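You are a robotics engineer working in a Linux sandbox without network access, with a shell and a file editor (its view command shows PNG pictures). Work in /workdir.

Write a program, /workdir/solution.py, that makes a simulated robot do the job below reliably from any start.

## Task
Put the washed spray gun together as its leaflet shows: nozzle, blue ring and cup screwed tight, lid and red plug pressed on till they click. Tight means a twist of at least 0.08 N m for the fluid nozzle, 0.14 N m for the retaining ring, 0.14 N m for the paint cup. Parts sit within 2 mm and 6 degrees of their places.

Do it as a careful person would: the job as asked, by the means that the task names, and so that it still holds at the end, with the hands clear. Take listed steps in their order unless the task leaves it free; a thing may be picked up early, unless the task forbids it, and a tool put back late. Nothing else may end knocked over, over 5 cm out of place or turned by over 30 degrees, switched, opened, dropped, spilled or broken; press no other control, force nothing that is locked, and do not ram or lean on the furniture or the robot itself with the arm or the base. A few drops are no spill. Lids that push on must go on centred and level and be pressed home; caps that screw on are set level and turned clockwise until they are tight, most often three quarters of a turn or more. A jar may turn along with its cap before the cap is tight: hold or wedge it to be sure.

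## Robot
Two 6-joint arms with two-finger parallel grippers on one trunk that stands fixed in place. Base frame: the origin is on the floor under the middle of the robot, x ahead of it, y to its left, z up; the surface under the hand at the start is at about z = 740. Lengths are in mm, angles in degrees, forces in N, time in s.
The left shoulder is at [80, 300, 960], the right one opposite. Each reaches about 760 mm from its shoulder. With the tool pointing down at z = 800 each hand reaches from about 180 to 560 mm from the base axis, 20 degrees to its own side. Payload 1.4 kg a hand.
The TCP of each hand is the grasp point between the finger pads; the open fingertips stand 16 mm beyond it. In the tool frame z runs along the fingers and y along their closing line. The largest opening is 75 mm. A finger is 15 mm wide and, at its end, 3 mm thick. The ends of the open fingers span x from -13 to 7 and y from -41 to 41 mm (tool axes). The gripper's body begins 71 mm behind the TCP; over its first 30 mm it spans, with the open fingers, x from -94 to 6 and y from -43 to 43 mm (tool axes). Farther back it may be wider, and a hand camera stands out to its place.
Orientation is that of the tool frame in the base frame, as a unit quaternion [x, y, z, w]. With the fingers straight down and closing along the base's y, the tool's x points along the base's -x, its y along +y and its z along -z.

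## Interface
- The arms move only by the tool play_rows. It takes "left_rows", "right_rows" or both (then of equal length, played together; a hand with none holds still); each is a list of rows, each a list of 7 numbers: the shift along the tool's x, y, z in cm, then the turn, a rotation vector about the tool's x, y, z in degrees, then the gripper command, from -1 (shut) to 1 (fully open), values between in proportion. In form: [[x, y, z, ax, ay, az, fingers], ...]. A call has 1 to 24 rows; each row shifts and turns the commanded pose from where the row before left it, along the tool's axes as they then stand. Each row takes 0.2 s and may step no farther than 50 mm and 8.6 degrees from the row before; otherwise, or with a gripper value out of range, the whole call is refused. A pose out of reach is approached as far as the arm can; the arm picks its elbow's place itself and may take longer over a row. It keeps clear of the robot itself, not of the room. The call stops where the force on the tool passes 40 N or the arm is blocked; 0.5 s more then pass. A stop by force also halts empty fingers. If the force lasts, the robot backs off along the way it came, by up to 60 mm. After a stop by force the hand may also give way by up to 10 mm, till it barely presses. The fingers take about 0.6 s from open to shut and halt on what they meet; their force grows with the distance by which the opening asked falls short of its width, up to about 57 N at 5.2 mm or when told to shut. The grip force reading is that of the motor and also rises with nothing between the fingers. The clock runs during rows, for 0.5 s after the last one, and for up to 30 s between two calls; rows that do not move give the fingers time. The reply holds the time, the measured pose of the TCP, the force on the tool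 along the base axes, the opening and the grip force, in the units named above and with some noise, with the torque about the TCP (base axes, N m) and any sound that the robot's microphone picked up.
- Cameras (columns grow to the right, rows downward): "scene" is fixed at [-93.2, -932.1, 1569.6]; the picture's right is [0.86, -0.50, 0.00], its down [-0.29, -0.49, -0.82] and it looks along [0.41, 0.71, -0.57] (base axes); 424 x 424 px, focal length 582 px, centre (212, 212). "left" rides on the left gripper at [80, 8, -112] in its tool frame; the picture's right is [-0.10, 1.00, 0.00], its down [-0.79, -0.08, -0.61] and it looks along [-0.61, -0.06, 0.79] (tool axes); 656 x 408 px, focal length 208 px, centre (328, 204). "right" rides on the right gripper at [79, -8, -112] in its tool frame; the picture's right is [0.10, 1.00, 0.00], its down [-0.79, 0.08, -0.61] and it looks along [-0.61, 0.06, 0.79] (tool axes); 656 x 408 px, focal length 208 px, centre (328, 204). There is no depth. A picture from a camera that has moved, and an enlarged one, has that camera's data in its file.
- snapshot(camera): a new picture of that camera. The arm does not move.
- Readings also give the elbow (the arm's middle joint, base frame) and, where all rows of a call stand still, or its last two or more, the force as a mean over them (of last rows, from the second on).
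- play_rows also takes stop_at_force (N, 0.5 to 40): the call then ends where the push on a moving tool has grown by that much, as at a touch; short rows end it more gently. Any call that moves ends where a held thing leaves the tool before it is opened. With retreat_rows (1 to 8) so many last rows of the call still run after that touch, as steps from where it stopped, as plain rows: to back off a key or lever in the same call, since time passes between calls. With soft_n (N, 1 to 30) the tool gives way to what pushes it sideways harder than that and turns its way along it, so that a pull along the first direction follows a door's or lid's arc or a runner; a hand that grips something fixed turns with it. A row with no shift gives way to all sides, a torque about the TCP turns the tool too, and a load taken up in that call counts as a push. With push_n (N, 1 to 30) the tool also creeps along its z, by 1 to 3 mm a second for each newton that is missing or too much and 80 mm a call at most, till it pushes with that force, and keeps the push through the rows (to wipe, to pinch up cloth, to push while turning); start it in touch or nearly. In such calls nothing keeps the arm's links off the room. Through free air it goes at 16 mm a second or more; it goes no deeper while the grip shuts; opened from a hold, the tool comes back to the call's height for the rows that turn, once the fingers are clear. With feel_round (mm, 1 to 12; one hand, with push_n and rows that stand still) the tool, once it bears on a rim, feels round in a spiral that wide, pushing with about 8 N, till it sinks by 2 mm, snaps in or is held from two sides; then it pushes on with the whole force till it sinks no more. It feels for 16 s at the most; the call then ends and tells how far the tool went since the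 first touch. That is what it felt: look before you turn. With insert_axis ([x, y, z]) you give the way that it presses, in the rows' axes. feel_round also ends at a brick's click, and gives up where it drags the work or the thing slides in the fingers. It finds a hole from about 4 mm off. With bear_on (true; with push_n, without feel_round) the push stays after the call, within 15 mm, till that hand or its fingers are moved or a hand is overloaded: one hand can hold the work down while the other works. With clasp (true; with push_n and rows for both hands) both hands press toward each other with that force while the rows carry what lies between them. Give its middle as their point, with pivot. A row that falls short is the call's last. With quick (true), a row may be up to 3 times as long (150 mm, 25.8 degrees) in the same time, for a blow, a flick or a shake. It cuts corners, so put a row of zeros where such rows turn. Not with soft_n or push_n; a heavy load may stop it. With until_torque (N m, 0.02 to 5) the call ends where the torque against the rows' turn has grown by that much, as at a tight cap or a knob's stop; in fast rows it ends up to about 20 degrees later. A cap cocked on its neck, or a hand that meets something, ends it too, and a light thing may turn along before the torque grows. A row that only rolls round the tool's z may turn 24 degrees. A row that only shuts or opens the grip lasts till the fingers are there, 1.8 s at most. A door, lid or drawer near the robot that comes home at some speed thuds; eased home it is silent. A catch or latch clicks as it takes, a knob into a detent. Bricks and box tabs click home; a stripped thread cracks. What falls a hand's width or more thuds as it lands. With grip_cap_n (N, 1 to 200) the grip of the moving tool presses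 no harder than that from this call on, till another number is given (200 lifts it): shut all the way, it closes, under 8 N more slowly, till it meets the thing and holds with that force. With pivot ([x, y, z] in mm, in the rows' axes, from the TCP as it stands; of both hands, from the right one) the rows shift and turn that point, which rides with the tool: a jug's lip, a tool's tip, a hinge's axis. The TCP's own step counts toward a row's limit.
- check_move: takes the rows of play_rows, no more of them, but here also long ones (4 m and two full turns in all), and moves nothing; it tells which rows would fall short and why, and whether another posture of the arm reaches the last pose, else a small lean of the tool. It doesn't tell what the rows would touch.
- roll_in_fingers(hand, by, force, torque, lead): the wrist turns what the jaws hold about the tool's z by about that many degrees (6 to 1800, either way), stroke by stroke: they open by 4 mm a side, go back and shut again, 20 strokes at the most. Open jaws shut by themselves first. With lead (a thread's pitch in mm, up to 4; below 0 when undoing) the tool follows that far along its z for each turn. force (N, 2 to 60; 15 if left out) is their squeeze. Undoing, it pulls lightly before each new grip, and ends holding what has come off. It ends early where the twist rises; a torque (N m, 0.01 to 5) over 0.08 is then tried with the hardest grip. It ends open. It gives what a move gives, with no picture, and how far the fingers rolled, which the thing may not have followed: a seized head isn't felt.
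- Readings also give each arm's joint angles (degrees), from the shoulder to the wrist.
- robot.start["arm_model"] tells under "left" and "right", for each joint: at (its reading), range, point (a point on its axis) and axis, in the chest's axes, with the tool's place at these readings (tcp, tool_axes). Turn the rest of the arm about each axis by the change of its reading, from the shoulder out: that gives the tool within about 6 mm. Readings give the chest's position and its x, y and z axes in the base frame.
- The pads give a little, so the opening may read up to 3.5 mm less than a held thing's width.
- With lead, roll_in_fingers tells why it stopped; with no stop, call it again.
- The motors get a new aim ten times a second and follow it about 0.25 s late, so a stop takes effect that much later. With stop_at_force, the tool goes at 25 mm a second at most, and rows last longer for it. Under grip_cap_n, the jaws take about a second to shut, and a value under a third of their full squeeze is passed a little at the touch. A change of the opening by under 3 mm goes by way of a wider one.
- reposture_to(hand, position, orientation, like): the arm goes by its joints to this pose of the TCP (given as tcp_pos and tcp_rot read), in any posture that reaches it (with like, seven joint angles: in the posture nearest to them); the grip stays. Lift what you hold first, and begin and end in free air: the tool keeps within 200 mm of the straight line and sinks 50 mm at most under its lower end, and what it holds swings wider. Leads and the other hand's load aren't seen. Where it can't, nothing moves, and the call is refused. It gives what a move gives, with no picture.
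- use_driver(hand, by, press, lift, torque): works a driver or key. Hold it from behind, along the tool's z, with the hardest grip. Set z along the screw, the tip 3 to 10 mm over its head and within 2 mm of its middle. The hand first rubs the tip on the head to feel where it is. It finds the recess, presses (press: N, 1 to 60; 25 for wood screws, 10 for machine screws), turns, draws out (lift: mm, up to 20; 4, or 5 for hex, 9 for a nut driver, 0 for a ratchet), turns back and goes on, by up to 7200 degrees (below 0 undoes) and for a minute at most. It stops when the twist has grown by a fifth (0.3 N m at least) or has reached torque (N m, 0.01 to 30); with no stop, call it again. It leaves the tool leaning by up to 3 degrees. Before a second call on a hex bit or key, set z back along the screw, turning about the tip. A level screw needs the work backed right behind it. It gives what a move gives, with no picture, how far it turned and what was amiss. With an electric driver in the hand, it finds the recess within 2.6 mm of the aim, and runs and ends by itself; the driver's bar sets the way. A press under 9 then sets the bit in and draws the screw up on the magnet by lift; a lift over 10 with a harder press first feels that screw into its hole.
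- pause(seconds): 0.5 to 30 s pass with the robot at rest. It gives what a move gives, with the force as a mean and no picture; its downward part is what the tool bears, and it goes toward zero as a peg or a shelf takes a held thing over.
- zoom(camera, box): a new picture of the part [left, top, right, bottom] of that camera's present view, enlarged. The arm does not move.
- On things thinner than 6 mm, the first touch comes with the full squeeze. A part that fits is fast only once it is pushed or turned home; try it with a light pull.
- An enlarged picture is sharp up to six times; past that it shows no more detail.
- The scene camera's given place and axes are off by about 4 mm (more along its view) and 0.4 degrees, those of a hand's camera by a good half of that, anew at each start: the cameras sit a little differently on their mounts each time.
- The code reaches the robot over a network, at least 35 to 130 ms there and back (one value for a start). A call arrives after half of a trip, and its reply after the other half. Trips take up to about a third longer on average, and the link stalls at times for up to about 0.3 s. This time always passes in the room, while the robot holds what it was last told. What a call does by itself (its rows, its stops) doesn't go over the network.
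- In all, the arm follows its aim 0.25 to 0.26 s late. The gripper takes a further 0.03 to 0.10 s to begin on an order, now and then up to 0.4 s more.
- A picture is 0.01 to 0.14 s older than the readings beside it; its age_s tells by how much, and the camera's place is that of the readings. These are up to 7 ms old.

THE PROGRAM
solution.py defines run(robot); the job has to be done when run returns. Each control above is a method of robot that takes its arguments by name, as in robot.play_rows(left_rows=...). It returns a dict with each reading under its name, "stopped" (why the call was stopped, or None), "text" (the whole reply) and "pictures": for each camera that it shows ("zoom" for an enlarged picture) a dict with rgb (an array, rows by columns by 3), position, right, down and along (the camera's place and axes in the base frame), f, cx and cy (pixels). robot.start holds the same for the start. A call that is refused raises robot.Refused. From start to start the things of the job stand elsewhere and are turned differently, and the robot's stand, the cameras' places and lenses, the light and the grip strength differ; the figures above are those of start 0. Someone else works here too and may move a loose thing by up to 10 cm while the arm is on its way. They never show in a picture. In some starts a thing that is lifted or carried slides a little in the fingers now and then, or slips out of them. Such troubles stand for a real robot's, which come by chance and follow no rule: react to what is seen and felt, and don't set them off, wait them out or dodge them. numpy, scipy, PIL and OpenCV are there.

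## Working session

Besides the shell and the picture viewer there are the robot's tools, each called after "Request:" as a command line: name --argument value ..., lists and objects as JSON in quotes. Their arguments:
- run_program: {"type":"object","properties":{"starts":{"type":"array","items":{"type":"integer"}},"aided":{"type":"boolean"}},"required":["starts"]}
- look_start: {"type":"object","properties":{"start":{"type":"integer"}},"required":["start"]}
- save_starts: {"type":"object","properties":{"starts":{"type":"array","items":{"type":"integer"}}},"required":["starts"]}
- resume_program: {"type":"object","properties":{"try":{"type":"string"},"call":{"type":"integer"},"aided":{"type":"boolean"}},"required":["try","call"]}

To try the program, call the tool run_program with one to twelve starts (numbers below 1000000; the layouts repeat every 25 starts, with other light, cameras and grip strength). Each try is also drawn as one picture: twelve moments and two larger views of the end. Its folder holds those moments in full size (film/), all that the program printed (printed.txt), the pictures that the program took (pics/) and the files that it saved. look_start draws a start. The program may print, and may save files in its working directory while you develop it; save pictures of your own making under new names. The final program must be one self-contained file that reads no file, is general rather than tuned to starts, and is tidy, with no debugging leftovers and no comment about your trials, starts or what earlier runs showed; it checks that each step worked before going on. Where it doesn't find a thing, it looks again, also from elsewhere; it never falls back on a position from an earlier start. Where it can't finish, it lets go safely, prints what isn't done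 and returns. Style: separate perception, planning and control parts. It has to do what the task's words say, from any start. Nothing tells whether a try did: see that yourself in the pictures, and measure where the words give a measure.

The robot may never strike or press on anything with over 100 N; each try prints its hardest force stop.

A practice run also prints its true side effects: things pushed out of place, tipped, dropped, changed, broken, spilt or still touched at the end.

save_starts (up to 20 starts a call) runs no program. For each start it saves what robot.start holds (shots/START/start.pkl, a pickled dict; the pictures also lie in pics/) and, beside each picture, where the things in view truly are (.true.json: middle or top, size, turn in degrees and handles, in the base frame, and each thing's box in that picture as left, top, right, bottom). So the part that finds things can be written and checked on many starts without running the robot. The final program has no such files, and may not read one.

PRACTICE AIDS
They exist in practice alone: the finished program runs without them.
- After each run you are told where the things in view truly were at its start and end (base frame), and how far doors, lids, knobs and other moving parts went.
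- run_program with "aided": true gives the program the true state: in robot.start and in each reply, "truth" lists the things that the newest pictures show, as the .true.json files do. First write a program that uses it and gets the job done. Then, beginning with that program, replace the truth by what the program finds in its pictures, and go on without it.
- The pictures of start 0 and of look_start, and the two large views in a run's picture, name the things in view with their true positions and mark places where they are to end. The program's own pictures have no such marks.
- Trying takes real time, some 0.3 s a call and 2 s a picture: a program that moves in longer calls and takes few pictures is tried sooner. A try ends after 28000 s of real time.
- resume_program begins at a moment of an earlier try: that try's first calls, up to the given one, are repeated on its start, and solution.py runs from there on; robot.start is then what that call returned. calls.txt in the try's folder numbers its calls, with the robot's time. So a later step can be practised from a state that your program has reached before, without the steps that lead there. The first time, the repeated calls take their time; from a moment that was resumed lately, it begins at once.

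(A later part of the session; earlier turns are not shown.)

```bash
cd /workdir && cat build.sh && wc -l src/*.py && cat src/o_fitter.py
```

```text
cd /workdir
if [ "$1" = final ]; then cat src/*.py > solution.py; else cat src/*.py dev/rec.py ${1:-dev/x.py} > solution.py; fi
python3 -c "import ast;ast.parse(open('/workdir/solution.py').read())"
   302 src/a_geom.py
   142 src/b_calib.py
    84 src/c_table.py
   324 src/d_fit.py
   120 src/e_parts.py
   165 src/f_survey.py
   101 src/g_close.py
    51 src/h_bench.py
   385 src/k_plan.py
   321 src/m_control.py
   249 src/n_scout.py
   375 src/o_fitter.py
   164 src/p_job.py
  2783 total


# =====================================================================================
# Control: fitting a part
# =====================================================================================

class Fitter:
    """One hand's work on one part, from the table to its seat on the gun."""
    HARD_GRIP = 45.0
    THREAD_TURNS = 3.0

    def __init__(self, mover, scout, bench, part):
        self.mover, self.scout, self.bench, self.part = mover, scout, bench, part
        self.arm, self.grasp = mover.nearest_first(self.seat)[0], None
        self.tried = []         # the tool's pose in each grasp so far
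        self.origin = None      # the grasp as it was made on the table
        self.at_gun = False     # whether the hand has brought the part over its place
        self.turned = 0.0       # how far the part has been screwed on

    @property
    def holds(self):
        return self.arm.load is not None

    @property
    def seat(self):
        return self.bench.over_place(self.part, self.part.seat)

    @property
    def hover(self):
        """A height at which the part is well clear of the gun."""
        return self.bench.stack(self.part.place, self.part.name).shape.top + 22

    def planner(self, arm):
        return Planner(arm, self.bench.obstacles(self.part.name), self.tried)

    # ---- taking

    def way_to_gun(self, body):
        """A hand and its grasp, with which the part can be taken from there to the gun; or None."""
        bench, part = self.bench, PARTS[self.part.name]
        self.part = part = replace(part, pinch=max(part.pinch, bench.table + 1 - body.lowest))
        yaw = bearing(bench.gun.R[:, 0]) if part.lined_up else None
        for arm, gap in itertools.product(self.mover.nearest_first(body.middle), (FINGER_GAP, 3.5)):
            if grasp := self.planner(arm).fitting_grasp(part, body, self.seat, self.hover - part.seat, yaw, gap):
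                return arm, grasp
        return None

    def way_to_move(self, body):
        """A hand, its grasp, and that grasp at a handier place, if possible one from which the part can be taken to the gun; or None."""
        first = None
        for gap, arm in itertools.product((FINGER_GAP, 3.5, 2.0), self.mover.nearest_first(body.middle)):
            planner, spots = self.planner(arm), free_spots(self.bench, self.part.name, arm.chain.shoulder)
            for grasp in itertools.islice(planner.moving_grasps(self.part, body, gap), 3):
                for place in itertools.islice(planner.new_places(grasp, spots), 7):
                    first = first or (arm, grasp, place)
                    if self.way_to_gun(place.body):
                        return arm, grasp, place
        return first

    def bars(self, name):
        """Whether this part, once it is on the gun, will leave the hands too little room to take that loose one."""
        bench, shape, body = self.bench, self.part.shape, self.bench.loose[name]
        if name == self.part.name or self.part.seat + shape.top < self.hover + 10 or np.hypot(*(body.middle - self.seat)[:2]) > 150:
            return False
        obstacles = bench.obstacles(name) + [replace(body_obstacle(Body(shape, upright(self.seat))), pad=8.0)]
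        return not any(any(Planner(arm, obstacles).moving_grasps(PARTS[name], body, FINGER_GAP)) for arm in self.mover.arms)

    def move_aside(self):
        """Lays the loose part down in a handier place."""
        move = self.way_to_move(self.bench.loose[self.part.name])
        if move is None:
            raise Trouble("no hand can take it")
        self.pick(*move[:2])
        self.lay_down(move[2])
        if not self.scout.find_again(self.part.name):
            raise Trouble("it is not where it was laid")

    def reach_down(self, goal, lift):
        """Brings the open fingers from free air round the part."""
        self.arm.go_line(goal.shifted(lift))
        self.arm.feel_way(goal.shifted(unit(lift) * 3))
        if np.linalg.norm(self.arm.settle(goal, across=0.8)) > 3:
            raise Trouble(f"the fingers do not get round the {self.part.name}")

    def spot(self, span):
        """The loose part as the hand sees it now; as it was last seen, if it is hidden from there."""
        body = self.bench.loose[self.part.name]
        if in_sight(self.arm.wide_view(), load_points(body), self.bench.bodies(self.part.name)).mean() < 0.5:
            return body
        fit = self.scout.spot(self.arm.picture_of(body.middle, body.shape.reach + span + 4), self.part, body, span)
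        if fit is None:
            raise Trouble(f"the {self.part.name} is not where it was")
        self.bench.loose[self.part.name] = fit.body
        return fit.body

    def pick(self, arm, grasp):
        self.arm, self.grasp = arm, grasp
        self.tried.append(grasp.pose)
        self.mover.rest(self.mover.other(arm))
        arm.set_opening(grasp.opening)
        self.mover.travel(arm, grasp.pose.shifted(grasp.lift))
        self.reach_down(grasp.on(self.spot(8)), grasp.lift)
        body = self.spot(2)
        arm.settle(grasp.on(body), across=0.8)
        arm.take(replace(self.part, width=grasp.width), body)
        del self.bench.loose[self.part.name]
        self.origin = replace(grasp, pose=arm.tool)
        arm.feel_way(arm.raised(16) if in_holder(self.part, body, self.bench.table) else arm.tool.shifted(16 * unit(grasp.lift) + UP))
        arm.go_line(self.origin.pose.shifted(grasp.lift + UP * 16), 60)

    def lay_down(self, place):
        """Leaves the held part on the table, about as this grasp has it."""
        arm, above = self.arm, place.pose.shifted(UP * min(place.lift[2] / 2, 20))
        arm.model.trim, self.at_gun = np.zeros(3), False
        self.mover.travel(arm, place.pose.shifted(place.lift))
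        arm.go_line(above, 40)
        arm.settle(above, across=1.0, height=2.0)
        arm.touch_down(place.pose.shifted(-4 * UP))
        self.bench.loose[self.part.name] = straightened(arm.held)
        arm.set_opening(place.opening)
        arm.go_line(arm.tool.shifted(place.lift), 40)

    def put_away(self):
        """Leaves the held part where it was taken from, or else at a free spot."""
        spots = free_spots(self.bench, self.part.name, self.arm.chain.shoulder)
        place = self.origin or next(self.planner(self.arm).new_places(self.grasp, spots), None)
        if place is None:
            raise Trouble(f"there is no place for the {self.part.name}")
        self.lay_down(place)

    def abandon(self):
        """Lowers the held part onto whatever is below it, and lets go."""
        arm = self.arm
        for _ in range(3):
            arm.go_line(arm.tool.shifted(UP * (self.bench.table - arm.held.lowest)), 25, free=False, stop_at_force=8)
        arm.set_opening(self.grasp.opening)
        arm.lift(40)

    def grip_fitted(self):
        """Takes hold of the part where it stands on the gun."""
        _, low, high = self.reach_fitted()
        body = self.bench.fitted[self.part.name]
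        self.arm.take(self.part, body)
        self.grasp = Grasp(body, self.arm.tool, self.part.width, self.part.width + 2 * FINGER_GAP, 50 * UP, (low + high) / 2, (low, high))
        self.origin = None

    def take_off(self):
        """Takes the part from the gun again."""
        if self.turned:
            self.strokes(self.turned + 60)
        self.grip_fitted()
        if self.part.fit == "press":
            self.arm.squeeze(self.HARD_GRIP)
        self.arm.go_line(self.arm.raised(self.hover - 16 - self.height), 15, free=False, stop_at_force=25)
        if self.height < self.part.rest + 5:
            self.withdraw()
            raise Trouble(f"the {self.part.name} does not come off")
        del self.bench.fitted[self.part.name]
        self.turned, self.at_gun = 0.0, True

    # ---- setting on

    def holding(self, height):
        """The tool's pose in which the held part stands upright at this height over its place."""
        tool, held = self.arm.tool, self.arm.held
        level = swing(held.axis, UP)
        tool = tool.turned(level, held.pose.p)
        heading = self.grasp.put
        if self.part.lined_up:
            wanted = tool_heading(tool) + self.bench.out_of_line(held.turned(level))
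            heading = np.clip(heading + wrap(wanted - heading, 180), *self.grasp.span)
        tool = tool.turned(UP * wrap(heading - tool_heading(tool)), held.pose.p)
        return tool.shifted(self.bench.over_place(self.part, height) - held.pose.p)

    @property
    def height(self):
        return self.bench.bearings(self.part, self.arm.held)[1] + self.arm.give

    def bring(self):
        self.mover.travel(self.arm, self.holding(self.hover))
        self.scout.post_watcher(self.arm, self.bench.over_place(self.part, self.hover - 22))
        self.scout.find_held(self.arm, self.part)
        self.at_gun = True
        self.arm.settle(self.holding(self.hover - 16), self.arm.load.pose.p, across=1.0, height=2.0)

    def line_up(self, height):
        """Holds the part over its place till the cameras agree that it is."""
        for _ in range(3):
            self.arm.settle(self.holding(height), self.arm.load.pose.p)
            self.scout.find_held(self.arm, self.part)
            aside, _, tilt = self.bench.bearings(self.part, self.arm.held)
            if aside < 1.3 and tilt < 2:
                return

    def lower(self):
        """Lowers the part to where it rests, feeling round where it meets a rim."""
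        part = self.part
        for _ in range(3):
            self.arm.touch_down(self.holding(part.rest - 2.5 * (part.pinch > 0)))
            jam = self.height
            if jam < part.rest + min(3.2, 0.55 * (part.entry - part.rest)):
                return
            self.arm.feel_in(8 if part.fit == "press" else 5)
            if self.height > jam - 1.5:
                return

    def set_on(self):
        """Gets the held part down to where it rests on the gun."""
        arm, part = self.arm, self.part
        for _ in range(3):
            self.line_up(part.entry + 3)
            self.lower()
            self.scout.find_held(arm, part)
            _, reached, tilt = self.bench.bearings(part, arm.held)
            if reached < part.rest + 2.2 and tilt < 5 and not arm.thudded:
                return
            arm.go_line(arm.raised(self.hover - 16 - reached), 20, free=False, stop_at_force=20)
            if arm.thudded:
                raise Trouble("something has fallen")
            self.scout.find_held(arm, part)
        raise Trouble(f"the {part.name} does not go on")

    def press_home(self):
        """Presses till the part clicks, and eases off without ever pulling."""
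        arm, top = self.arm, self.arm.tool
        arm.squeeze(self.HARD_GRIP)
        depth = max(arm.force[2], 0) / 2
        while not arm.clicked and arm.force[2] < 28 and depth < 25:
            depth += 2
            arm.follow([top.shifted(-UP * depth)], free=False, rest=2)
        while arm.force[2] > 13 and depth > 0:
            depth -= 1.5
            arm.follow([top.shifted(-UP * depth)], free=False)

    def withdraw(self):
        """Opens the fingers and lifts them off the gun."""
        arm = self.arm
        arm.set_opening(self.part.width + 2 * FINGER_GAP)
        stack = self.bench.stack(self.part.place)
        arm.lift(stack.pose.p[2] + stack.shape.top + 20 - arm.tool.out(FINGER_CORNER)[2])

    def note_fitted(self, height, yaw):
        """Notes the part as standing upright on the gun."""
        place = self.bench.over_place(self.part, np.clip(height, self.part.seat, self.part.rest))
        self.bench.fitted[self.part.name] = Body(self.part.shape, upright(place, yaw))
        self.at_gun = False

    def let_go(self, height):
        """Leaves the held part on the gun, where it should now stand at this height."""
        self.note_fitted(height, self.arm.held.yaw)
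        self.withdraw()

    def put_on(self):
        """Gets the held part onto the gun, and lets go of it."""
        part = self.part
        self.bring()
        self.arm.clicked = self.arm.thudded = False
        self.set_on()
        if part.fit == "press":
            self.press_home()
        else:
            self.arm.ease_off()
        if part.fit == "screw":
            self.start_thread()
        self.let_go(part.rest if part.fit == "screw" else part.seat)

    def fasten(self):
        """Screws the part tight, or presses it again if it has not clicked. Returns whether it is fast."""
        if self.part.fit == "screw":
            return self.strokes(-5 * 360)
        if self.part.fit == "press" and not self.arm.clicked:
            self.grip_fitted()
            self.press_home()
            self.let_go(self.part.seat)
        return self.part.fit == "set" or self.arm.clicked

    # ---- turning

    def start_thread(self):
        """The first stroke, in the grip that brought the part."""
        self.mover.rest(self.mover.other(self.arm))
        start = self.holding(self.part.rest - 1.5)
        self.arm.go_round(start, self.arm.held.pose.p, self.grasp.span[0] - tool_heading(start), free=False, until_torque=self.part.torque)
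        self.turned = max(tool_heading(start) - tool_heading(self.arm.tool), 0.0)
        self.arm.ease_off()

    def reach_fitted(self):
        """Brings the open fingers of the hand that can best turn the fitted part round it.

        Returns the lean of that hand, and the lowest and highest heading that it can have.
        """
        bench, part = self.bench, self.part
        lift = UP * (bench.stack(part.place).shape.top + 20 - part.seat - part.pinch)
        for arm in self.mover.nearest_first(self.seat):
            if turning := self.planner(arm).best_turning(part, self.seat, lift[2]):
                break
        else:
            raise Trouble(f"there is no room to turn the {part.name}")
        self.arm, (lean, low, high) = arm, turning
        self.mover.rest(self.mover.other(arm))
        arm.set_opening(part.width + 2 * FINGER_GAP)
        self.mover.travel(arm, grasp_pose(part, self.seat, (low + high) / 2, lean).shifted(lift))
        bench.fitted[part.name] = body = self.look()
        if bench.bearings(part, body)[1] < part.rest + 2:
            self.note_fitted(bench.bearings(part, body)[1], body.yaw)
        self.mover.rest(self.mover.other(arm))
        foot, middle = bench.fitted[part.name].pose.p, (low + high) / 2
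        self.reach_down(grasp_pose(part, foot, middle + part.by_flats * wrap(body.yaw - middle, 60), lean), lift + self.seat - foot)
        return turning

    def strokes(self, angle):
        """Turns the part where it stands on the gun by this angle (clockwise if negative), stroke by stroke.

        Ends early where a screwed part resists in two strokes running, and returns whether it did.
        """
        lean, low, high = self.reach_fitted()
        arm, part = self.arm, self.part
        way, end, resisted = np.sign(angle), tool_heading(arm.tool), 0
        while angle * way > 0.5 and resisted < 2:
            body = self.bench.fitted[part.name]
            stroke = min(angle * way, high - low)
            start = (low + high) / 2 - way * stroke / 2
            start += part.by_flats * way * ((way * (body.yaw - start) + 5) % 60 - 5)
            pose = grasp_pose(part, body.pose.p, start, lean)
            arm.go_round(grasp_pose(part, body.pose.p, end, lean), body.pose.p, start - end, step=8)
            arm.settle(pose, across=1.0, height=1.2)
            asked = np.clip(start + way * stroke, low, high) - start
            turned, resists = self.stroke(pose, body, asked, gently=resisted > 0)
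            resisted = (resisted + 1 if abs(turned) < 30 else 1) if resists else 0
            angle, end = angle - (way * max(way * turned, 20) if part.fit == "screw" else angle), start + turned
        self.withdraw()
        self.mover.travel(arm, arm.tool.turned(UP * ((low + high) / 2 - tool_heading(arm.tool)), self.seat))
        return resisted == 2

    def stroke(self, pose, body, angle, gently):
        """Grips the part in this pose, turns it and lets go. Returns how far the hand turned, and whether the part resisted."""
        arm, part = self.arm, self.part
        screwed, height = part.fit == "screw", self.bench.bearings(part, body)[1]
        lead = screwed * (part.rest - part.seat) / self.THREAD_TURNS / 360
        arm.grip_part(part, self.HARD_GRIP if screwed else part.squeeze)
        before = tool_heading(arm.tool)
        stopped = arm.go_round(pose, body.pose.p, angle, -lead * angle, step=3 if gently else 6, free=False,
                               until_torque=(part.torque or 0.3) * (2 if angle > 0 else 1))
        turned = wrap(tool_heading(arm.tool) - before)
        self.turned = max(self.turned - screwed * turned, 0.0)
        arm.set_opening(part.width + 2 * FINGER_GAP)
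        self.note_fitted(height + lead * turned, tool_heading(arm.tool) if part.by_flats else body.yaw + turned)
        return turned, "torque" in (stopped or "")

    # ---- checking

    def look(self, good=lambda body: True):
        """The part as it stands on the gun; seen from another side too, if it seems amiss."""
        seen = None
        for apart in (60, 40, 80):
            seen = self.scout.find_fitted(self.arm, self.part, apart) or seen
            if seen and good(seen):
                break
        if seen is None:
            raise Missing(self.part.name)
        return seen

    def sits(self, body):
        part = self.part
        aside, height, tilt = self.bench.bearings(part, body)
        proud = 0.9 * (part.rest - part.seat) if part.fit == "press" else 1.7
        return aside < 2.6 and -1.7 < height - part.seat < proud and tilt < 4.5

    def is_seated(self):
        part, body = self.part, self.look(self.sits)
        self.bench.fitted[part.name] = body
        if self.sits(body):
            loosely = part.fit == "set" and self.bench.bearings(part, body)[0] > 0.8
            self.bench.fitted[part.name] = Body(part.shape, upright([*(body.pose.p if loosely else self.seat)[:2], self.seat[2]], body.yaw))
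        return self.sits(body)
```

```bash
cd /workdir && cat src/n_scout.py src/d_fit.py
```

```text
# =====================================================================================
# Control: looking round
# =====================================================================================

SWEEP = (       # poses of the left hand, mirrored for the right: x, y, z, heading, lean, roll
    (330, 300, 960, -10, 45, 0), (370, 150, 1030, -25, 55, 50), (290, 130, 940, -5, 50, -50), (330, 140, 960, -5, 0, 0),
    (400, 60, 990, -10, 20, 0), (340, 80, 1040, -45, 45, 0), (490, 170, 970, -5, 15, 0), (540, 260, 1010, 0, 55, 25),
    (480, 340, 1000, -30, 40, -40), (450, 400, 1020, -35, 60, -20), (380, 270, 950, -50, 20, 20), (280, 250, 1060, 15, 40, -30))


class Scout:
    """Moves the cameras about to find things, and keeps the bench up to date."""

    def __init__(self, mover, bench):
        self.mover, self.bench = mover, bench
        self.first_look = None  # the space over the table as the first survey saw it
        self.anchors = {}       # for a hand and a place on the gun: the joint angles and the trim at its last good look

    def sweep(self, shift):
        """Pictures of the bench from all round."""
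        views = []
        for arm in self.mover.arms:
            side = SIDE[arm.hand]
            arm.set_opening(arm.FULL_OPENING)
            for x, y, z, heading, lean, roll in SWEEP:
                planner = self.mover.planner(arm)
                q = planner.angles(Pose((np.array([x, y, z]) + shift) * [1, side, 1], tool_axes(side * heading, lean, side * roll)))
                path = planner.path(q) if q is not None and planner.clearance(q) > 10 else None
                if path and not arm.go_joints(path, planner.paces(path), rest=2):
                    views.append(arm.picture())
            self.mover.rest(arm)
        return views

    def calibrate(self, views):
        """Learns from the views where the hands truly are, how the table lies and what stands tall on it."""
        bench, models = self.bench, {arm.hand: arm.model for arm in self.mover.arms}
        sightings = match_tracks(views)
        if len(sightings) < 500:
            raise Trouble("the pictures show too little to go by")
        points = firm_points(views, sightings, *calibrate(models, views, sightings))
        bench.palettes = {hand: Palette([view for view in views if view.hand == hand], bench.table) for hand in HANDS}
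        stand, bench.table = levelling(fit_table(views, bench.palettes, bench.table), np.array([450.0, 0.0]))
        for model in models.values():
            model.stand = stand
        for view in views:
            view.tool, view.camera = stand @ view.tool, stand @ view.camera
        bench.boards = find_boards(stand.out(points), bench.table)

    def survey(self, attempt):
        """Finds the gun, if it is not yet known, and all that stands on the table; at each attempt from other places."""
        bench, views = self.bench, self.sweep(min(attempt, 1) * 25 * level_way(140 * attempt))
        if not bench.palettes:
            self.calibrate(views)
        if not bench.places:
            self.find_gun(Volume(views, bench.palettes, bench.table, [HEAD_BLOB.colour, INLET_BLOB.colour], Grid(3), 190))
        self.find_parts(Volume(views, bench.palettes, bench.table, [*COLOURS, "table"], Grid(3), 111))

    def find_gun(self, volume):
        shapes, (aside, higher) = {"head": HEAD, "inlet": INLET}, INLET_FROM_HEAD
        for _, *guesses in volume.gun_candidates():
            self.bench.places = {name: Body(shape, upright(guess)) for (name, shape), guess in zip(shapes.items(), guesses)}
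            middle = np.mean(guesses, 0) - 15 * UP
            if all(self.aim_camera(arm, middle, (-10, 0, 10), (25, 35)) for arm in self.mover.arms):
                fits = {name: spot_place([arm.picture_of(body.middle, 42) for arm in self.mover.arms], body.shape, body.pose.p)
                        for name, body in self.bench.places.items()}
                apart = fits["inlet"].body.pose.p - fits["head"].body.pose.p
                if min(fit.support for fit in fits.values()) > FAIR_SUPPORT and np.hypot(np.hypot(*apart[:2]) - aside, apart[2] - higher) < 4:
                    self.bench.places = {name: fit.body for name, fit in fits.items()}
                    return
        self.bench.places = {}
        raise Trouble("the gun is not to be seen")

    def find_parts(self, volume):
        bench = self.bench
        fixed = volume.covered(gun_obstacles(bench.gun), 8) | volume.covered(bench.boards, 12, range(10, 300, 20)) | volume.unseen
        bench.loose, bench.unknown = {name: body for name, body in bench.loose.items() if self.is_in_place(name)}, []
        guesses = self.guesses(volume, fixed)
        guessed = {name: Body(PARTS[name].shape, upright(places[0])) for name, places in guesses.items()}
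        bench.loose.update(guessed)
        for name in sorted(guesses, key=lambda name: -guesses[name][0][1]):
            del bench.loose[name]
            body = self.find_part(PARTS[name], guesses[name])
            if body is None:
                bench.unknown.append(guessed[name])
                continue
            bench.loose[name] = body
            if in_holder(PARTS[name], body, bench.table):
                bench.holders[name] = disc([*body.pose.p[:2], bench.table], 15, PARTS[name].holder[1])
        bench.unknown = [a for a in bench.unknown if all(np.hypot(*(a.middle - b.middle)[:2]) > a.shape.radius + 25 for b in bench.bodies())]
        standing = [body_obstacle(body) for name, body in bench.loose.items() if not in_holder(PARTS[name], body, bench.table)]
        bench.clutter = volume.clutter(fixed | volume.covered(standing, 8, (4, 14, 24)), bench.holders.values())
        self.first_look = self.first_look or volume

    def guesses(self, volume, fixed):
        """Places for each part that is missing, the likeliest first; those where something new has turned up come before all."""
        bench = self.bench
        known = volume.covered(map(body_obstacle, bench.loose.values()), 3)
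        guesses = volume.guesses([part for name, part in PARTS.items() if name not in bench.loose and name not in bench.fitted], fixed | known)
        if self.first_look:
            gains = volume.gains(self.first_look)
            for name, places in guesses.items():
                places[:0] = [place for score, place in gains.candidates(PARTS[name].looks, known | volume.unseen, 3) if score > 0.04]
        return guesses

    def find_part(self, part, guesses):
        """The part as it rests near one of these places, or None."""
        fits = []
        for guess in guesses:
            fits += self.look_over(part, guess)
            if any(fit.support > GOOD_SUPPORT for fit in fits):
                break
        return max(fits, key=lambda fit: fit.support + 0.04 * (fit.body.tilt < 6)).body if fits else None

    def look_over(self, part, guess):
        """Fits of the part near a place, from more sides the less sure they are. Once work has begun, it may well have fallen over."""
        bench, span = self.bench, 10 + part.shape.radius / 2
        trials = [Body(part.shape, upright([*guess[:2], bench.table + foot])) for foot in part.feet]
        views, standing, fallen = [], [], None
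        while len(views) < 3 and (view := self.view_of(Body(part.shape, upright(guess)), span + 4, *views)):
            views.append(view)
            fits = [self.spot(view, part, trial, span) for trial in trials]
            standing.append(max(filter(None, fits), key=lambda fit: fit.support + 0.05 * (fit is fits[0]), default=None))
            if standing[-1] and standing[-1].support > GOOD_SUPPORT + 0.06 * bool(self.first_look and not part.flat):
                return standing[-1:]
            if len(views) > 1:
                fallen = spot_fallen(views, bench.palettes, part, trials[-1].pose.p, span, bench.bodies(part.name))
                if not fallen or fallen.support > GOOD_SUPPORT:
                    break
        return [fallen] * bool(fallen) + standing * all(standing)

    def find_again(self, name):
        """Looks for a loose part about where it was. Returns whether it is there."""
        body = self.find_part(PARTS[name], [self.bench.loose[name].middle - PARTS[name].shape.middle])
        if body:
            self.bench.loose[name] = body
        return body is not None

    def spot(self, view, part, guess, span):
        return spot_part(view, self.bench.palettes[view.hand], part, guess, span, self.bench.table, self.bench.bodies(part.name))

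    def is_in_place(self, name):
        """Whether a loose part still rests where it did; looked at from two sides if need be."""
        body, views = self.bench.loose[name], []
        while len(views) < 2 and (view := self.view_of(body, 6, *views)):
            if self.spot(view, PARTS[name], body, 6):
                return True
            views.append(view)
        return False

    def all_in_place(self, point):
        return all(self.is_in_place(name) for name, body in self.bench.loose.items() if np.linalg.norm(body.pose.p - point) < 200)

    def aim_camera(self, arm, point, asides, elevations, dislike=lambda eye: 0.0):
        """Sets a camera on a point, from about the side of its shoulder. Returns whether that could be done."""
        planner = self.mover.planner(arm)
        q = planner.viewpoint(point, planner.facing(point) + np.array(asides), elevations, (240, 280, 330, 390), dislike)
        path = planner.path(q)
        if path is not None and np.abs(q - arm.q).max() > 3:
            arm.go_joints(path, planner.paces(path))
        return path is not None and np.abs(q - arm.q).max() < 10

    def view_of(self, body, span, *unlike):
        """An enlarged view of a body on the table, from another side than the views `unlike`; or None."""
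        radius = body.shape.reach + span
        ball = body.middle + radius * np.vstack([np.eye(3), -np.eye(3)])
        for arm in self.mover.nearest_first(body.middle):
            sight, wide = Planner(arm, self.bench.obstacles()), arm.wide_view()

            def dislike(eye):
                line = body.middle - eye
                apart = min((angle_between(line, body.middle - view.camera.p) for view in unlike), default=90)
                if apart < 20:
                    return np.inf
                return 2 * sight.blockage(eye, body) + max(angle_between(line, -UP) - 50, 0) / 40 + max(42 - apart, 0) / 40
            line = body.middle - wide.camera.p
            if np.linalg.norm(line) > 360 or angle_between(line, -UP) < 25 or dislike(wide.camera.p) > 0.3 or not in_sight(wide, ball).all():
                self.mover.rest(self.mover.other(arm))
                if not self.aim_camera(arm, body.middle, (0, -20, 20, -40, 40), (45, 58, 33), dislike):
                    continue
            return arm.picture_of(body.middle, radius)
        return None

    def face_gun(self, arm, point):
        """Sees to it that a hand's camera has a point of the gun well in view."""
        wide = arm.wide_view()
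        line = point - wide.camera.p
        if np.linalg.norm(line) > 300 or angle_between(line, -UP) < 45 or not in_sight(wide, point + 15 * np.vstack([np.eye(3), -np.eye(3)])).all():
            self.mover.rest(self.mover.other(arm))
            if not self.aim_camera(arm, point, (-10, 0, 10), (25, 35)):
                raise Trouble("the hand finds no place to look from")

    def post_watcher(self, arm, point, apart=60):
        """Sets the other hand's camera where it sees the point from the side of this one's."""
        watcher, facing = self.mover.other(arm), bearing(point - arm.wide_view().camera.p)

        def dislike(eye):
            return ((abs(wrap(bearing(point - eye) - facing)) - apart) / 30) ** 2
        if watcher.opening > 10:
            watcher.set_opening(4)
        if not self.aim_camera(watcher, point, range(-50, 51, 10), (20, 30), dislike):
            raise Trouble("the other hand finds no place to look from")

    def views_at_gun(self, arm, part, body):
        """Views from both hands of a body at the part's place, set right by that place; and what may hide the body."""
        place = self.bench.stack(part.place, part.name)
        beside = [self.bench.stack(name) for name in self.bench.places if name != part.place]
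        heights = [b.pose.p[2] + z for b in (place, body) for z in (b.shape.bottom, b.shape.top)]
        middle = np.array([*place.pose.p[:2], (min(heights) + max(heights)) / 2])
        views = []
        for looker in (arm, self.mover.other(arm)):
            view, other = looker.picture_of(middle, np.ptp(heights) / 2 + 14), self.mover.other(looker)
            view.foreign = (other.tool, other.opening)
            self.set_right(looker, view, part.place, place, beside + [body.shifted(1.5 * UP)])
            views.append(view)
        return views, beside + [place]

    def set_right(self, arm, view, name, place, others):
        """Trims an arm, and its view, by a place on the gun; the less the arm has moved since it last saw that, the less it can be off."""
        last_q, trim = self.anchors.get((arm.hand, name), (None, np.zeros(3)))
        view.camera, view.tool = (pose.shifted(trim - arm.model.trim) for pose in (view.camera, view.tool))
        moved = np.inf if last_q is None else np.abs(arm.q - last_q).max()
        shift = anchor(view, place, min(2 + moved / 12, 6), others) if moved > 0.2 else None
        if shift is not None:
            trim = trim + shift
            self.anchors[arm.hand, name] = arm.q, trim
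        arm.model.trim = trim

    def find_held(self, arm, part):
        """Finds how the held part stands at the gun, and so how it lies in the fingers."""
        for apart in (None, 40, 80):
            if apart:
                self.post_watcher(arm, arm.held.pose.p, apart)
            views, others = self.views_at_gun(arm, part, arm.held)
            spins = arm.held.spins(10) if apart else arm.held.turns(UP, (-6, 6) if part.shape.period else ())
            fit = relate(views, arm.held.turns(arm.tool.R[:, 1], (0, -8, 8, -16, 16, -24, 24)) + spins, (10, 10, 12), others)
            if fit.support > FAIR_SUPPORT:
                arm.held = fit.body
                return
        raise Trouble(f"the {part.name} is not to be seen in the fingers")

    def find_fitted(self, arm, part, apart=60, surely=False):
        """The part as it stands free on the gun, or None. surely: it takes more to be believed."""
        body = self.bench.fitted[part.name]
        self.post_watcher(arm, body.middle, apart)
        views, others = self.views_at_gun(arm, part, body)
        fit = relate(views, body.spins(), (3, 3, part.entry - part.seat + 2), others)
        return fit.body if fit.support > (GOOD_SUPPORT if surely else FAIR_SUPPORT) else None


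# =====================================================================================
# Perception: fitting the outline of a shape to pictures
# =====================================================================================
< truncated lines 255-276 >
...[..., :2], axis=-1).max(initial=0))
        self.bottom, self.top = corners.min(), corners.max()
        self.middle = np.array([0, 0, (self.bottom + self.top) / 2])
        self.reach = np.hypot(self.radius, (self.top - self.bottom) / 2)
        cells = np.round((self.profile - [0, self.bottom]) / self.CELL).astype(np.int32) + [0, 1]
        self.solid = np.zeros(cells.max(0)[::-1] + 3, np.uint8)
        cv2.fillPoly(self.solid, [cells], 1)
        self.core = cv2.erode(self.solid, np.ones((5, 5), np.uint8))

    def contains(self, local, core=False):
        table = self.core if core else self.solid
        row = np.clip(np.round((local[..., 2] - self.bottom) / self.CELL).astype(int) + 1, 0, len(table) - 1)
        column = np.minimum(np.round(np.hypot(local[..., 0], local[..., 1]) / self.CELL).astype(int), table.shape[1] - 1)
        inside = table[row, column] > 0
        for low, high in self.blocks:
            inside |= ((local > np.add(low, 0.2 * core)) & (local < np.subtract(high, 0.2 * core))).all(-1)
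        return inside

    def distance(self, local):
        """From points in the shape's frame to its turned body; negative inside."""
        flat = np.c_[np.hypot(local[:, 0], local[:, 1]), local[:, 2]][:, None] - self.profile
        sides = np.roll(self.profile, -1, 0) - self.profile
        along = np.clip((flat * sides).sum(2) / (sides ** 2).sum(1), 0, 1)
        gap = np.linalg.norm(flat - along[..., None] * sides, axis=2).min(1)
        return np.where(self.contains(local), -gap, gap)

    def hides(self, local, eye, core=False):
        """Which points, in the shape's frame, lie behind it as seen from the eye."""
        way = unit(eye - local)
        nearest = ((self.middle - local) * way).sum(-1)
        steps = np.maximum(nearest - self.reach, 0.3)[:, None] + np.linspace(0, 2 * self.reach, 120)
        return self.contains(local[:, None] + way[:, None] * steps[..., None], core).any(1)

    def outline(self, eye, spacing):
        """Points and directions of the edges that the eye, in the shape's frame, sees."""
        points, ways = [], []
        sides = np.roll(self.profile, -1, 0) - self.profile
        for n, (r, z) in enumerate(self.profile):
            a = np.linspace(0, 2 * np.pi, max(12, int(2 * np.pi * r / spacing)), endpoint=False)
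            if n not in self.rims:      # a soft corner shows only where the surface turns away from the eye
                out = eye[0] * np.cos(a) + eye[1] * np.sin(a) - r
                facing = [dz * out - dr * (eye[2] - z) > 0 for dr, dz in sides[[n - 1, n]]]
                a = a[(facing[0] != facing[1]) & (n in self.soft)]
            points.append(np.c_[r * np.cos(a), r * np.sin(a), np.full(len(a), z)])
            ways.append(np.c_[-np.sin(a), np.cos(a), np.zeros(len(a))])
        lines = list(self.lines)
        for n, ((r0, z0), (r1, z1)) in enumerate(zip(self.profile, self.profile[1:])):
            if z1 - z0 > 0.5 and n not in self.plain:
                cosine = (r0 + (r1 - r0) / (z1 - z0) * (eye[2] - z0)) / max(np.hypot(*eye[:2]), 1e-6)
                for a in np.arctan2(eye[1], eye[0]) + np.array([1, -1]) * np.arccos(cosine) if abs(cosine) < 0.95 else ():
                    lines.append(np.array([[r * np.cos(a), r * np.sin(a), z] for r, z in ((r0, z0), (r1, z1))]))
        for a, b in lines:
            count = max(1, int(np.linalg.norm(b - a) / spacing))
            points.append(a + (b - a) * ((np.arange(count) + 0.5) / count)[:, None])
            ways.append(np.tile(unit(b - a), (count, 1)))
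        points, ways = np.vstack(points), np.vstack(ways)
        seen = ~self.hides(points, eye, core=True)
        return points[seen], ways[seen]


@dataclass(eq=False)
class Body:
    shape: Shape
    pose: Pose

    @property
    def middle(self):
        return self.pose.out(self.shape.middle)

    @property
    def axis(self):
        return self.pose.R[:, 2]

    @property
    def yaw(self):
        return bearing(self.pose.R[:, 0])

    @property
    def tilt(self):
        return angle_between(self.axis, UP)

    @property
    def lies(self):
        return self.tilt > 45

    @property
    def on_head(self):
        return self.tilt > 155

    @property
    def lowest(self):
        """The height of its lowest point."""
        return self.pose.p[2] + (self.shape.profile @ [-np.sin(self.tilt * RAD), self.axis[2]]).min()

    def shifted(self, by):
        return Body(self.shape, self.pose.shifted(by))

    def turned(self, by):
        return Body(self.shape, self.pose.turned(by, self.middle))

    def turns(self, axis, angles):
        return [self.turned(axis * angle) for angle in angles]

    def spins(self, step=7.5):
        """The body in all its turns about its own axis that look different."""
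        return self.turns(self.axis, np.arange(0, max(self.shape.period, 1), step))


class Stack:
    """Bodies that sit on one another and are fitted as one shape."""
    period = 0.0

    def __init__(self, members):
        self.members = members
        self.bottom = min(m.pose.p[2] + m.shape.bottom for m in members)
        self.top = max(m.pose.p[2] + m.shape.top for m in members)
        self.radius = max(m.shape.radius for m in members)
        self.middle = np.array([0, 0, (self.bottom + self.top) / 2])
        self.reach = np.hypot(self.radius, (self.top - self.bottom) / 2)

    def hides(self, local, eye, core=False, but=None):
        hidden = np.zeros(len(local), bool)
        for m in self.members:
            if m is not but:
                hidden |= m.shape.hides(m.pose.into(local), m.pose.into(eye), core)
        return hidden

    def outline(self, eye, spacing):
        points, ways = [], []
        for m in self.members:
            local, along = m.shape.outline(m.pose.into(eye), spacing)
            seen = ~self.hides(m.pose.out(local), eye, core=True, but=m)
            points.append(m.pose.out(local[seen]))
            ways.append(along[seen] @ m.pose.R.T)
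        return np.vstack(points), np.vstack(ways)


def upright(place, yaw=0.0):
    return Pose(np.array(place, float), turn([0, 0, yaw]))


def hand_hides(tool, opening, eye, points, clearance=1.0):
    """Which points a hand hides from the eye."""
    hidden = np.zeros(len(points), bool)
    local, eye = tool.into(points), tool.into(eye)
    for solid in hand_solids(opening):
        faces = ConvexHull(solid).equations
        at_eye, at_point = faces[:, :3] @ eye + faces[:, 3] - clearance, local @ faces[:, :3].T + faces[:, 3] - clearance
        with np.errstate(divide="ignore", invalid="ignore"):
            crossing = at_eye / (at_eye - at_point)
        enters = np.where(at_eye > 0, np.where(at_point > 0, np.inf, crossing), 0).max(1)
        leaves = np.where((at_eye <= 0) & (at_point > 0), crossing, 1).min(1)
        hidden |= enters < leaves
    return hidden


def in_sight(view, points, others=()):
    """Which points are in the picture, hidden neither by a hand nor by these other bodies."""
    pixels, depth = view.project(points)
    seen = (depth > 20) & view.shows(pixels, 3)
    for tool, opening in [(view.tool, view.opening)] + [view.foreign] * bool(view.foreign):
        seen &= ~hand_hides(tool, opening, view.camera.p, points)
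    for other in others:
        seen &= ~other.shape.hides(other.pose.into(points), other.pose.into(view.camera.p))
    return seen


def seen_outline(view, body, spacing, others=()):
    """The body's edge points in the base frame that the view shows, their pixels and the edge normals there."""
    local, ways = body.shape.outline(body.pose.into(view.camera.p), spacing)
    points = body.pose.out(local)
    pixels, depth = view.project(points)
    along = view.project(points + 0.05 * ways @ body.pose.R.T)[0] - pixels
    keep = in_sight(view, points, others) & (np.linalg.norm(along, axis=1) > 0.01 * view.f / np.abs(depth))
    along = unit(along[keep])
    return points[keep], pixels[keep], np.c_[along[:, 1], -along[:, 0]]


def toned(view, blur):
    """The picture with its dark tones spread, smoothed."""
    return cv2.GaussianBlur(np.sqrt(view.rgb.astype(np.float32) + 6), (0, 0), blur)


def sample(image, pixels):
    return cv2.remap(image, pixels.astype(np.float32), None, cv2.INTER_LINEAR, borderMode=cv2.BORDER_REPLICATE)


class EdgeMap:
    """How strongly an edge of each direction runs through each place of a view, from 0 to 1."""
    BINS = 12

    def __init__(self, view, shrink):
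        self.shrink = max(1.0, shrink)
        image = toned(view, 0.7 * self.shrink)
        size = (np.array(image.shape[1::-1]) / self.shrink).astype(int)
        image = sample(image, np.dstack(np.meshgrid(np.arange(size[0]), np.arange(size[1]))) * self.shrink)
        gx, gy = (cv2.Sobel(image, -1, dx, 1 - dx, scale=1 / 8) for dx in (1, 0))
        across = [np.linalg.norm(gx * np.cos(a) + gy * np.sin(a), axis=2) for a in np.arange(self.BINS) * np.pi / self.BINS]
        faint = max(0.12, 3 * np.percentile(across[0], 40))
        maps = []
        for n in range(self.BINS):
            clean = np.maximum(across[n] - 1.5 * across[(n + self.BINS // 2) % self.BINS], 0)
            maps.append(np.pad(clean / (clean + faint), 1))
        self.maps = np.array(maps)

    def response(self, pixels, normals, moves):
        """The summed response of an outline under each of these moves (pixels)."""
        bins = np.round(np.arctan2(normals[:, 1], normals[:, 0]) / np.pi * self.BINS).astype(int) % self.BINS
        steps, index = np.unique(np.round(moves / self.shrink) @ [1, 1j], return_inverse=True)
        cells = np.round(pixels / self.shrink + np.c_[steps.real, steps.imag][:, None]).astype(int) + 1
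        cells = np.clip(cells, 0, np.array(self.maps.shape[:0:-1]) - 1)
        return self.maps[bins, cells[..., 1], cells[..., 0]].sum(1)[index]


def best_places(views, bodies, spans, others=(), fineness=28):
    """The trial bodies, each moved by up to the spans along x, y and z to where its outline meets the most edges; the best first."""
    cell = float(np.clip(bodies[0].shape.reach, 10, 28)) / fineness
    maps = [EdgeMap(view, cell * view.f / max(view.project(bodies[0].middle)[1], 20)) for view in views]
    shifts = np.stack(np.meshgrid(*[cell * np.arange(-int(span / cell), int(span / cell) + 1) for span in spans]), -1).reshape(-1, 3)
    far = ((shifts / (np.array(spans) + 1e-6)) ** 2).sum(1)
    shifts, far = shifts[far <= 1], far[far <= 1]
    found = []
    for body in bodies:
        scores = -0.03 * far
        for view, edges in zip(views, maps):
            _, pixels, normals = seen_outline(view, body, min(2.5 * cell, 3), others)
            moves = view.project(body.middle + shifts)[0] - view.project(body.middle)[0]
            scores += edges.response(pixels, normals, moves) / max(len(pixels), 20) / len(views)
        found.append((scores.max(), body.shifted(shifts[scores.argmax()])))
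    return [body for _, body in sorted(found, key=lambda pair: -pair[0])]


def search(views, bodies, spans, others=()):
    return best_places(views, bodies, spans, others)[0]


def edge_candidates(image, pixels, normals, reach, width):
    """For each outline point, the offsets along its normal and the strengths of its three best edges."""
    offsets = np.arange(-np.ceil(reach) - 1.5, np.ceil(reach) + 2, 0.5)
    line = pixels[:, None] + normals[:, None] * offsets[:, None]
    along = np.c_[-normals[:, 1], normals[:, 0]][:, None]
    colours = sum(sample(image, line + along * s * width) for s in (-1, -0.5, 0, 0.5, 1)) / 5
    slope = np.linalg.norm(colours[:, 2:] - colours[:, :-2], axis=2)
    before, here, after = slope[:, :-2], slope[:, 1:-1], slope[:, 2:]
    peaks = np.where((here > before) & (here >= after), here, 0)
    top = np.argsort(-peaks, axis=1)[:, :3]
    before, here, after, peaks = (np.take_along_axis(a, top, 1) for a in (before, here, after, peaks))
    finer = 0.25 * (after - before) / np.maximum(2 * here - before - after, 1e-6)
    faint = max(0.05, 2.5 * np.percentile(slope, 30))
    return offsets[2:-2][top] + np.clip(finer, -0.25, 0.25), peaks ** 2 / (peaks ** 2 + faint ** 2)


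@dataclass
class Fit:
    body: Body
    support: float      # the share of the outline that lies on edges
    count: int          # how many outline points were in sight


def refine(views, body, spread, others=(), reach=1.5):
    """Moves the body till its outline lies on the views' edges.

    spread: how far its middle may shift along x, y, z and it may turn about its own axes. reach: how far to look for edges.
    """
    first = body
    firmness = np.diag((np.array(spread, float) * [1, 1, 1, 1, 1, bool(body.shape.period)] + 1e-3) ** -2)
    firmness[3:, 3:] = body.pose.R @ firmness[3:, 3:] @ body.pose.R.T
    spacing = float(np.clip(body.shape.reach / 30, 0.35, 1.0))
    scales = [view.f / max(view.project(body.middle)[1], 20) for view in views]
    images = [toned(view, float(np.clip(0.13 * scale, 0.7, 1.2))) for view, scale in zip(views, scales)]
    for wide in (reach, 0.6 * reach, 0.6, 0.45):
        rows, offsets, strengths, tolerance = [], [], [], []
        for view, image, scale in zip(views, images, scales):
            points, pixels, normals = seen_outline(view, body, spacing, others)
            if len(points) == 0:
                continue
            local = view.camera.into(points)
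            pull = np.c_[normals, -(normals * local[:, :2]).sum(1) / local[:, 2]] / local[:, 2:] @ view.camera.R.T * view.f / scale
            rows.append(np.c_[pull, np.cross(points - body.middle, pull) * RAD])
            found, strength = edge_candidates(image, pixels, normals, max(wide * scale, 2), 0.5 * spacing * scale)
            offsets.append(found / scale)
            strengths.append(strength)
            tolerance.append(np.full(len(points), max(0.12, 0.45 / scale)))
        if sum(map(len, rows)) < 10:
            return Fit(first, 0.0, 0)
        votes = np.concatenate([np.full(len(r), 1 / max(len(r), 50)) for r in rows])     # each view counts alike
        rows, offsets, strengths, tolerance = (np.concatenate(a) for a in (rows, offsets, strengths, tolerance))
        so_far = np.r_[body.middle - first.middle, rotvec(body.pose.R @ first.pose.R.T)]
        change = np.zeros(6)
        for share in (0.6, 0.45, 0.33, 0.25, 0.18, 0.18):
            sigma = np.maximum(tolerance, share * wide)[:, None]
            likely = strengths * np.exp(-0.5 * ((offsets - (rows @ change)[:, None]) / sigma) ** 2)
            weights = likely / (likely.sum(1, keepdims=True) + 0.15) / (3 * sigma) ** 2
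            information = rows.T @ (rows * weights.sum(1)[:, None]) + firmness
            change = np.linalg.solve(information, rows.T @ (weights * offsets).sum(1) - firmness @ so_far)
        body = body.turned(change[3:]).shifted(change[:3])
    near = np.abs(offsets - (rows @ change)[:, None]) < 2 * tolerance[:, None]
    return Fit(body, float(np.average((strengths * near).max(1), weights=votes)), len(rows))
```

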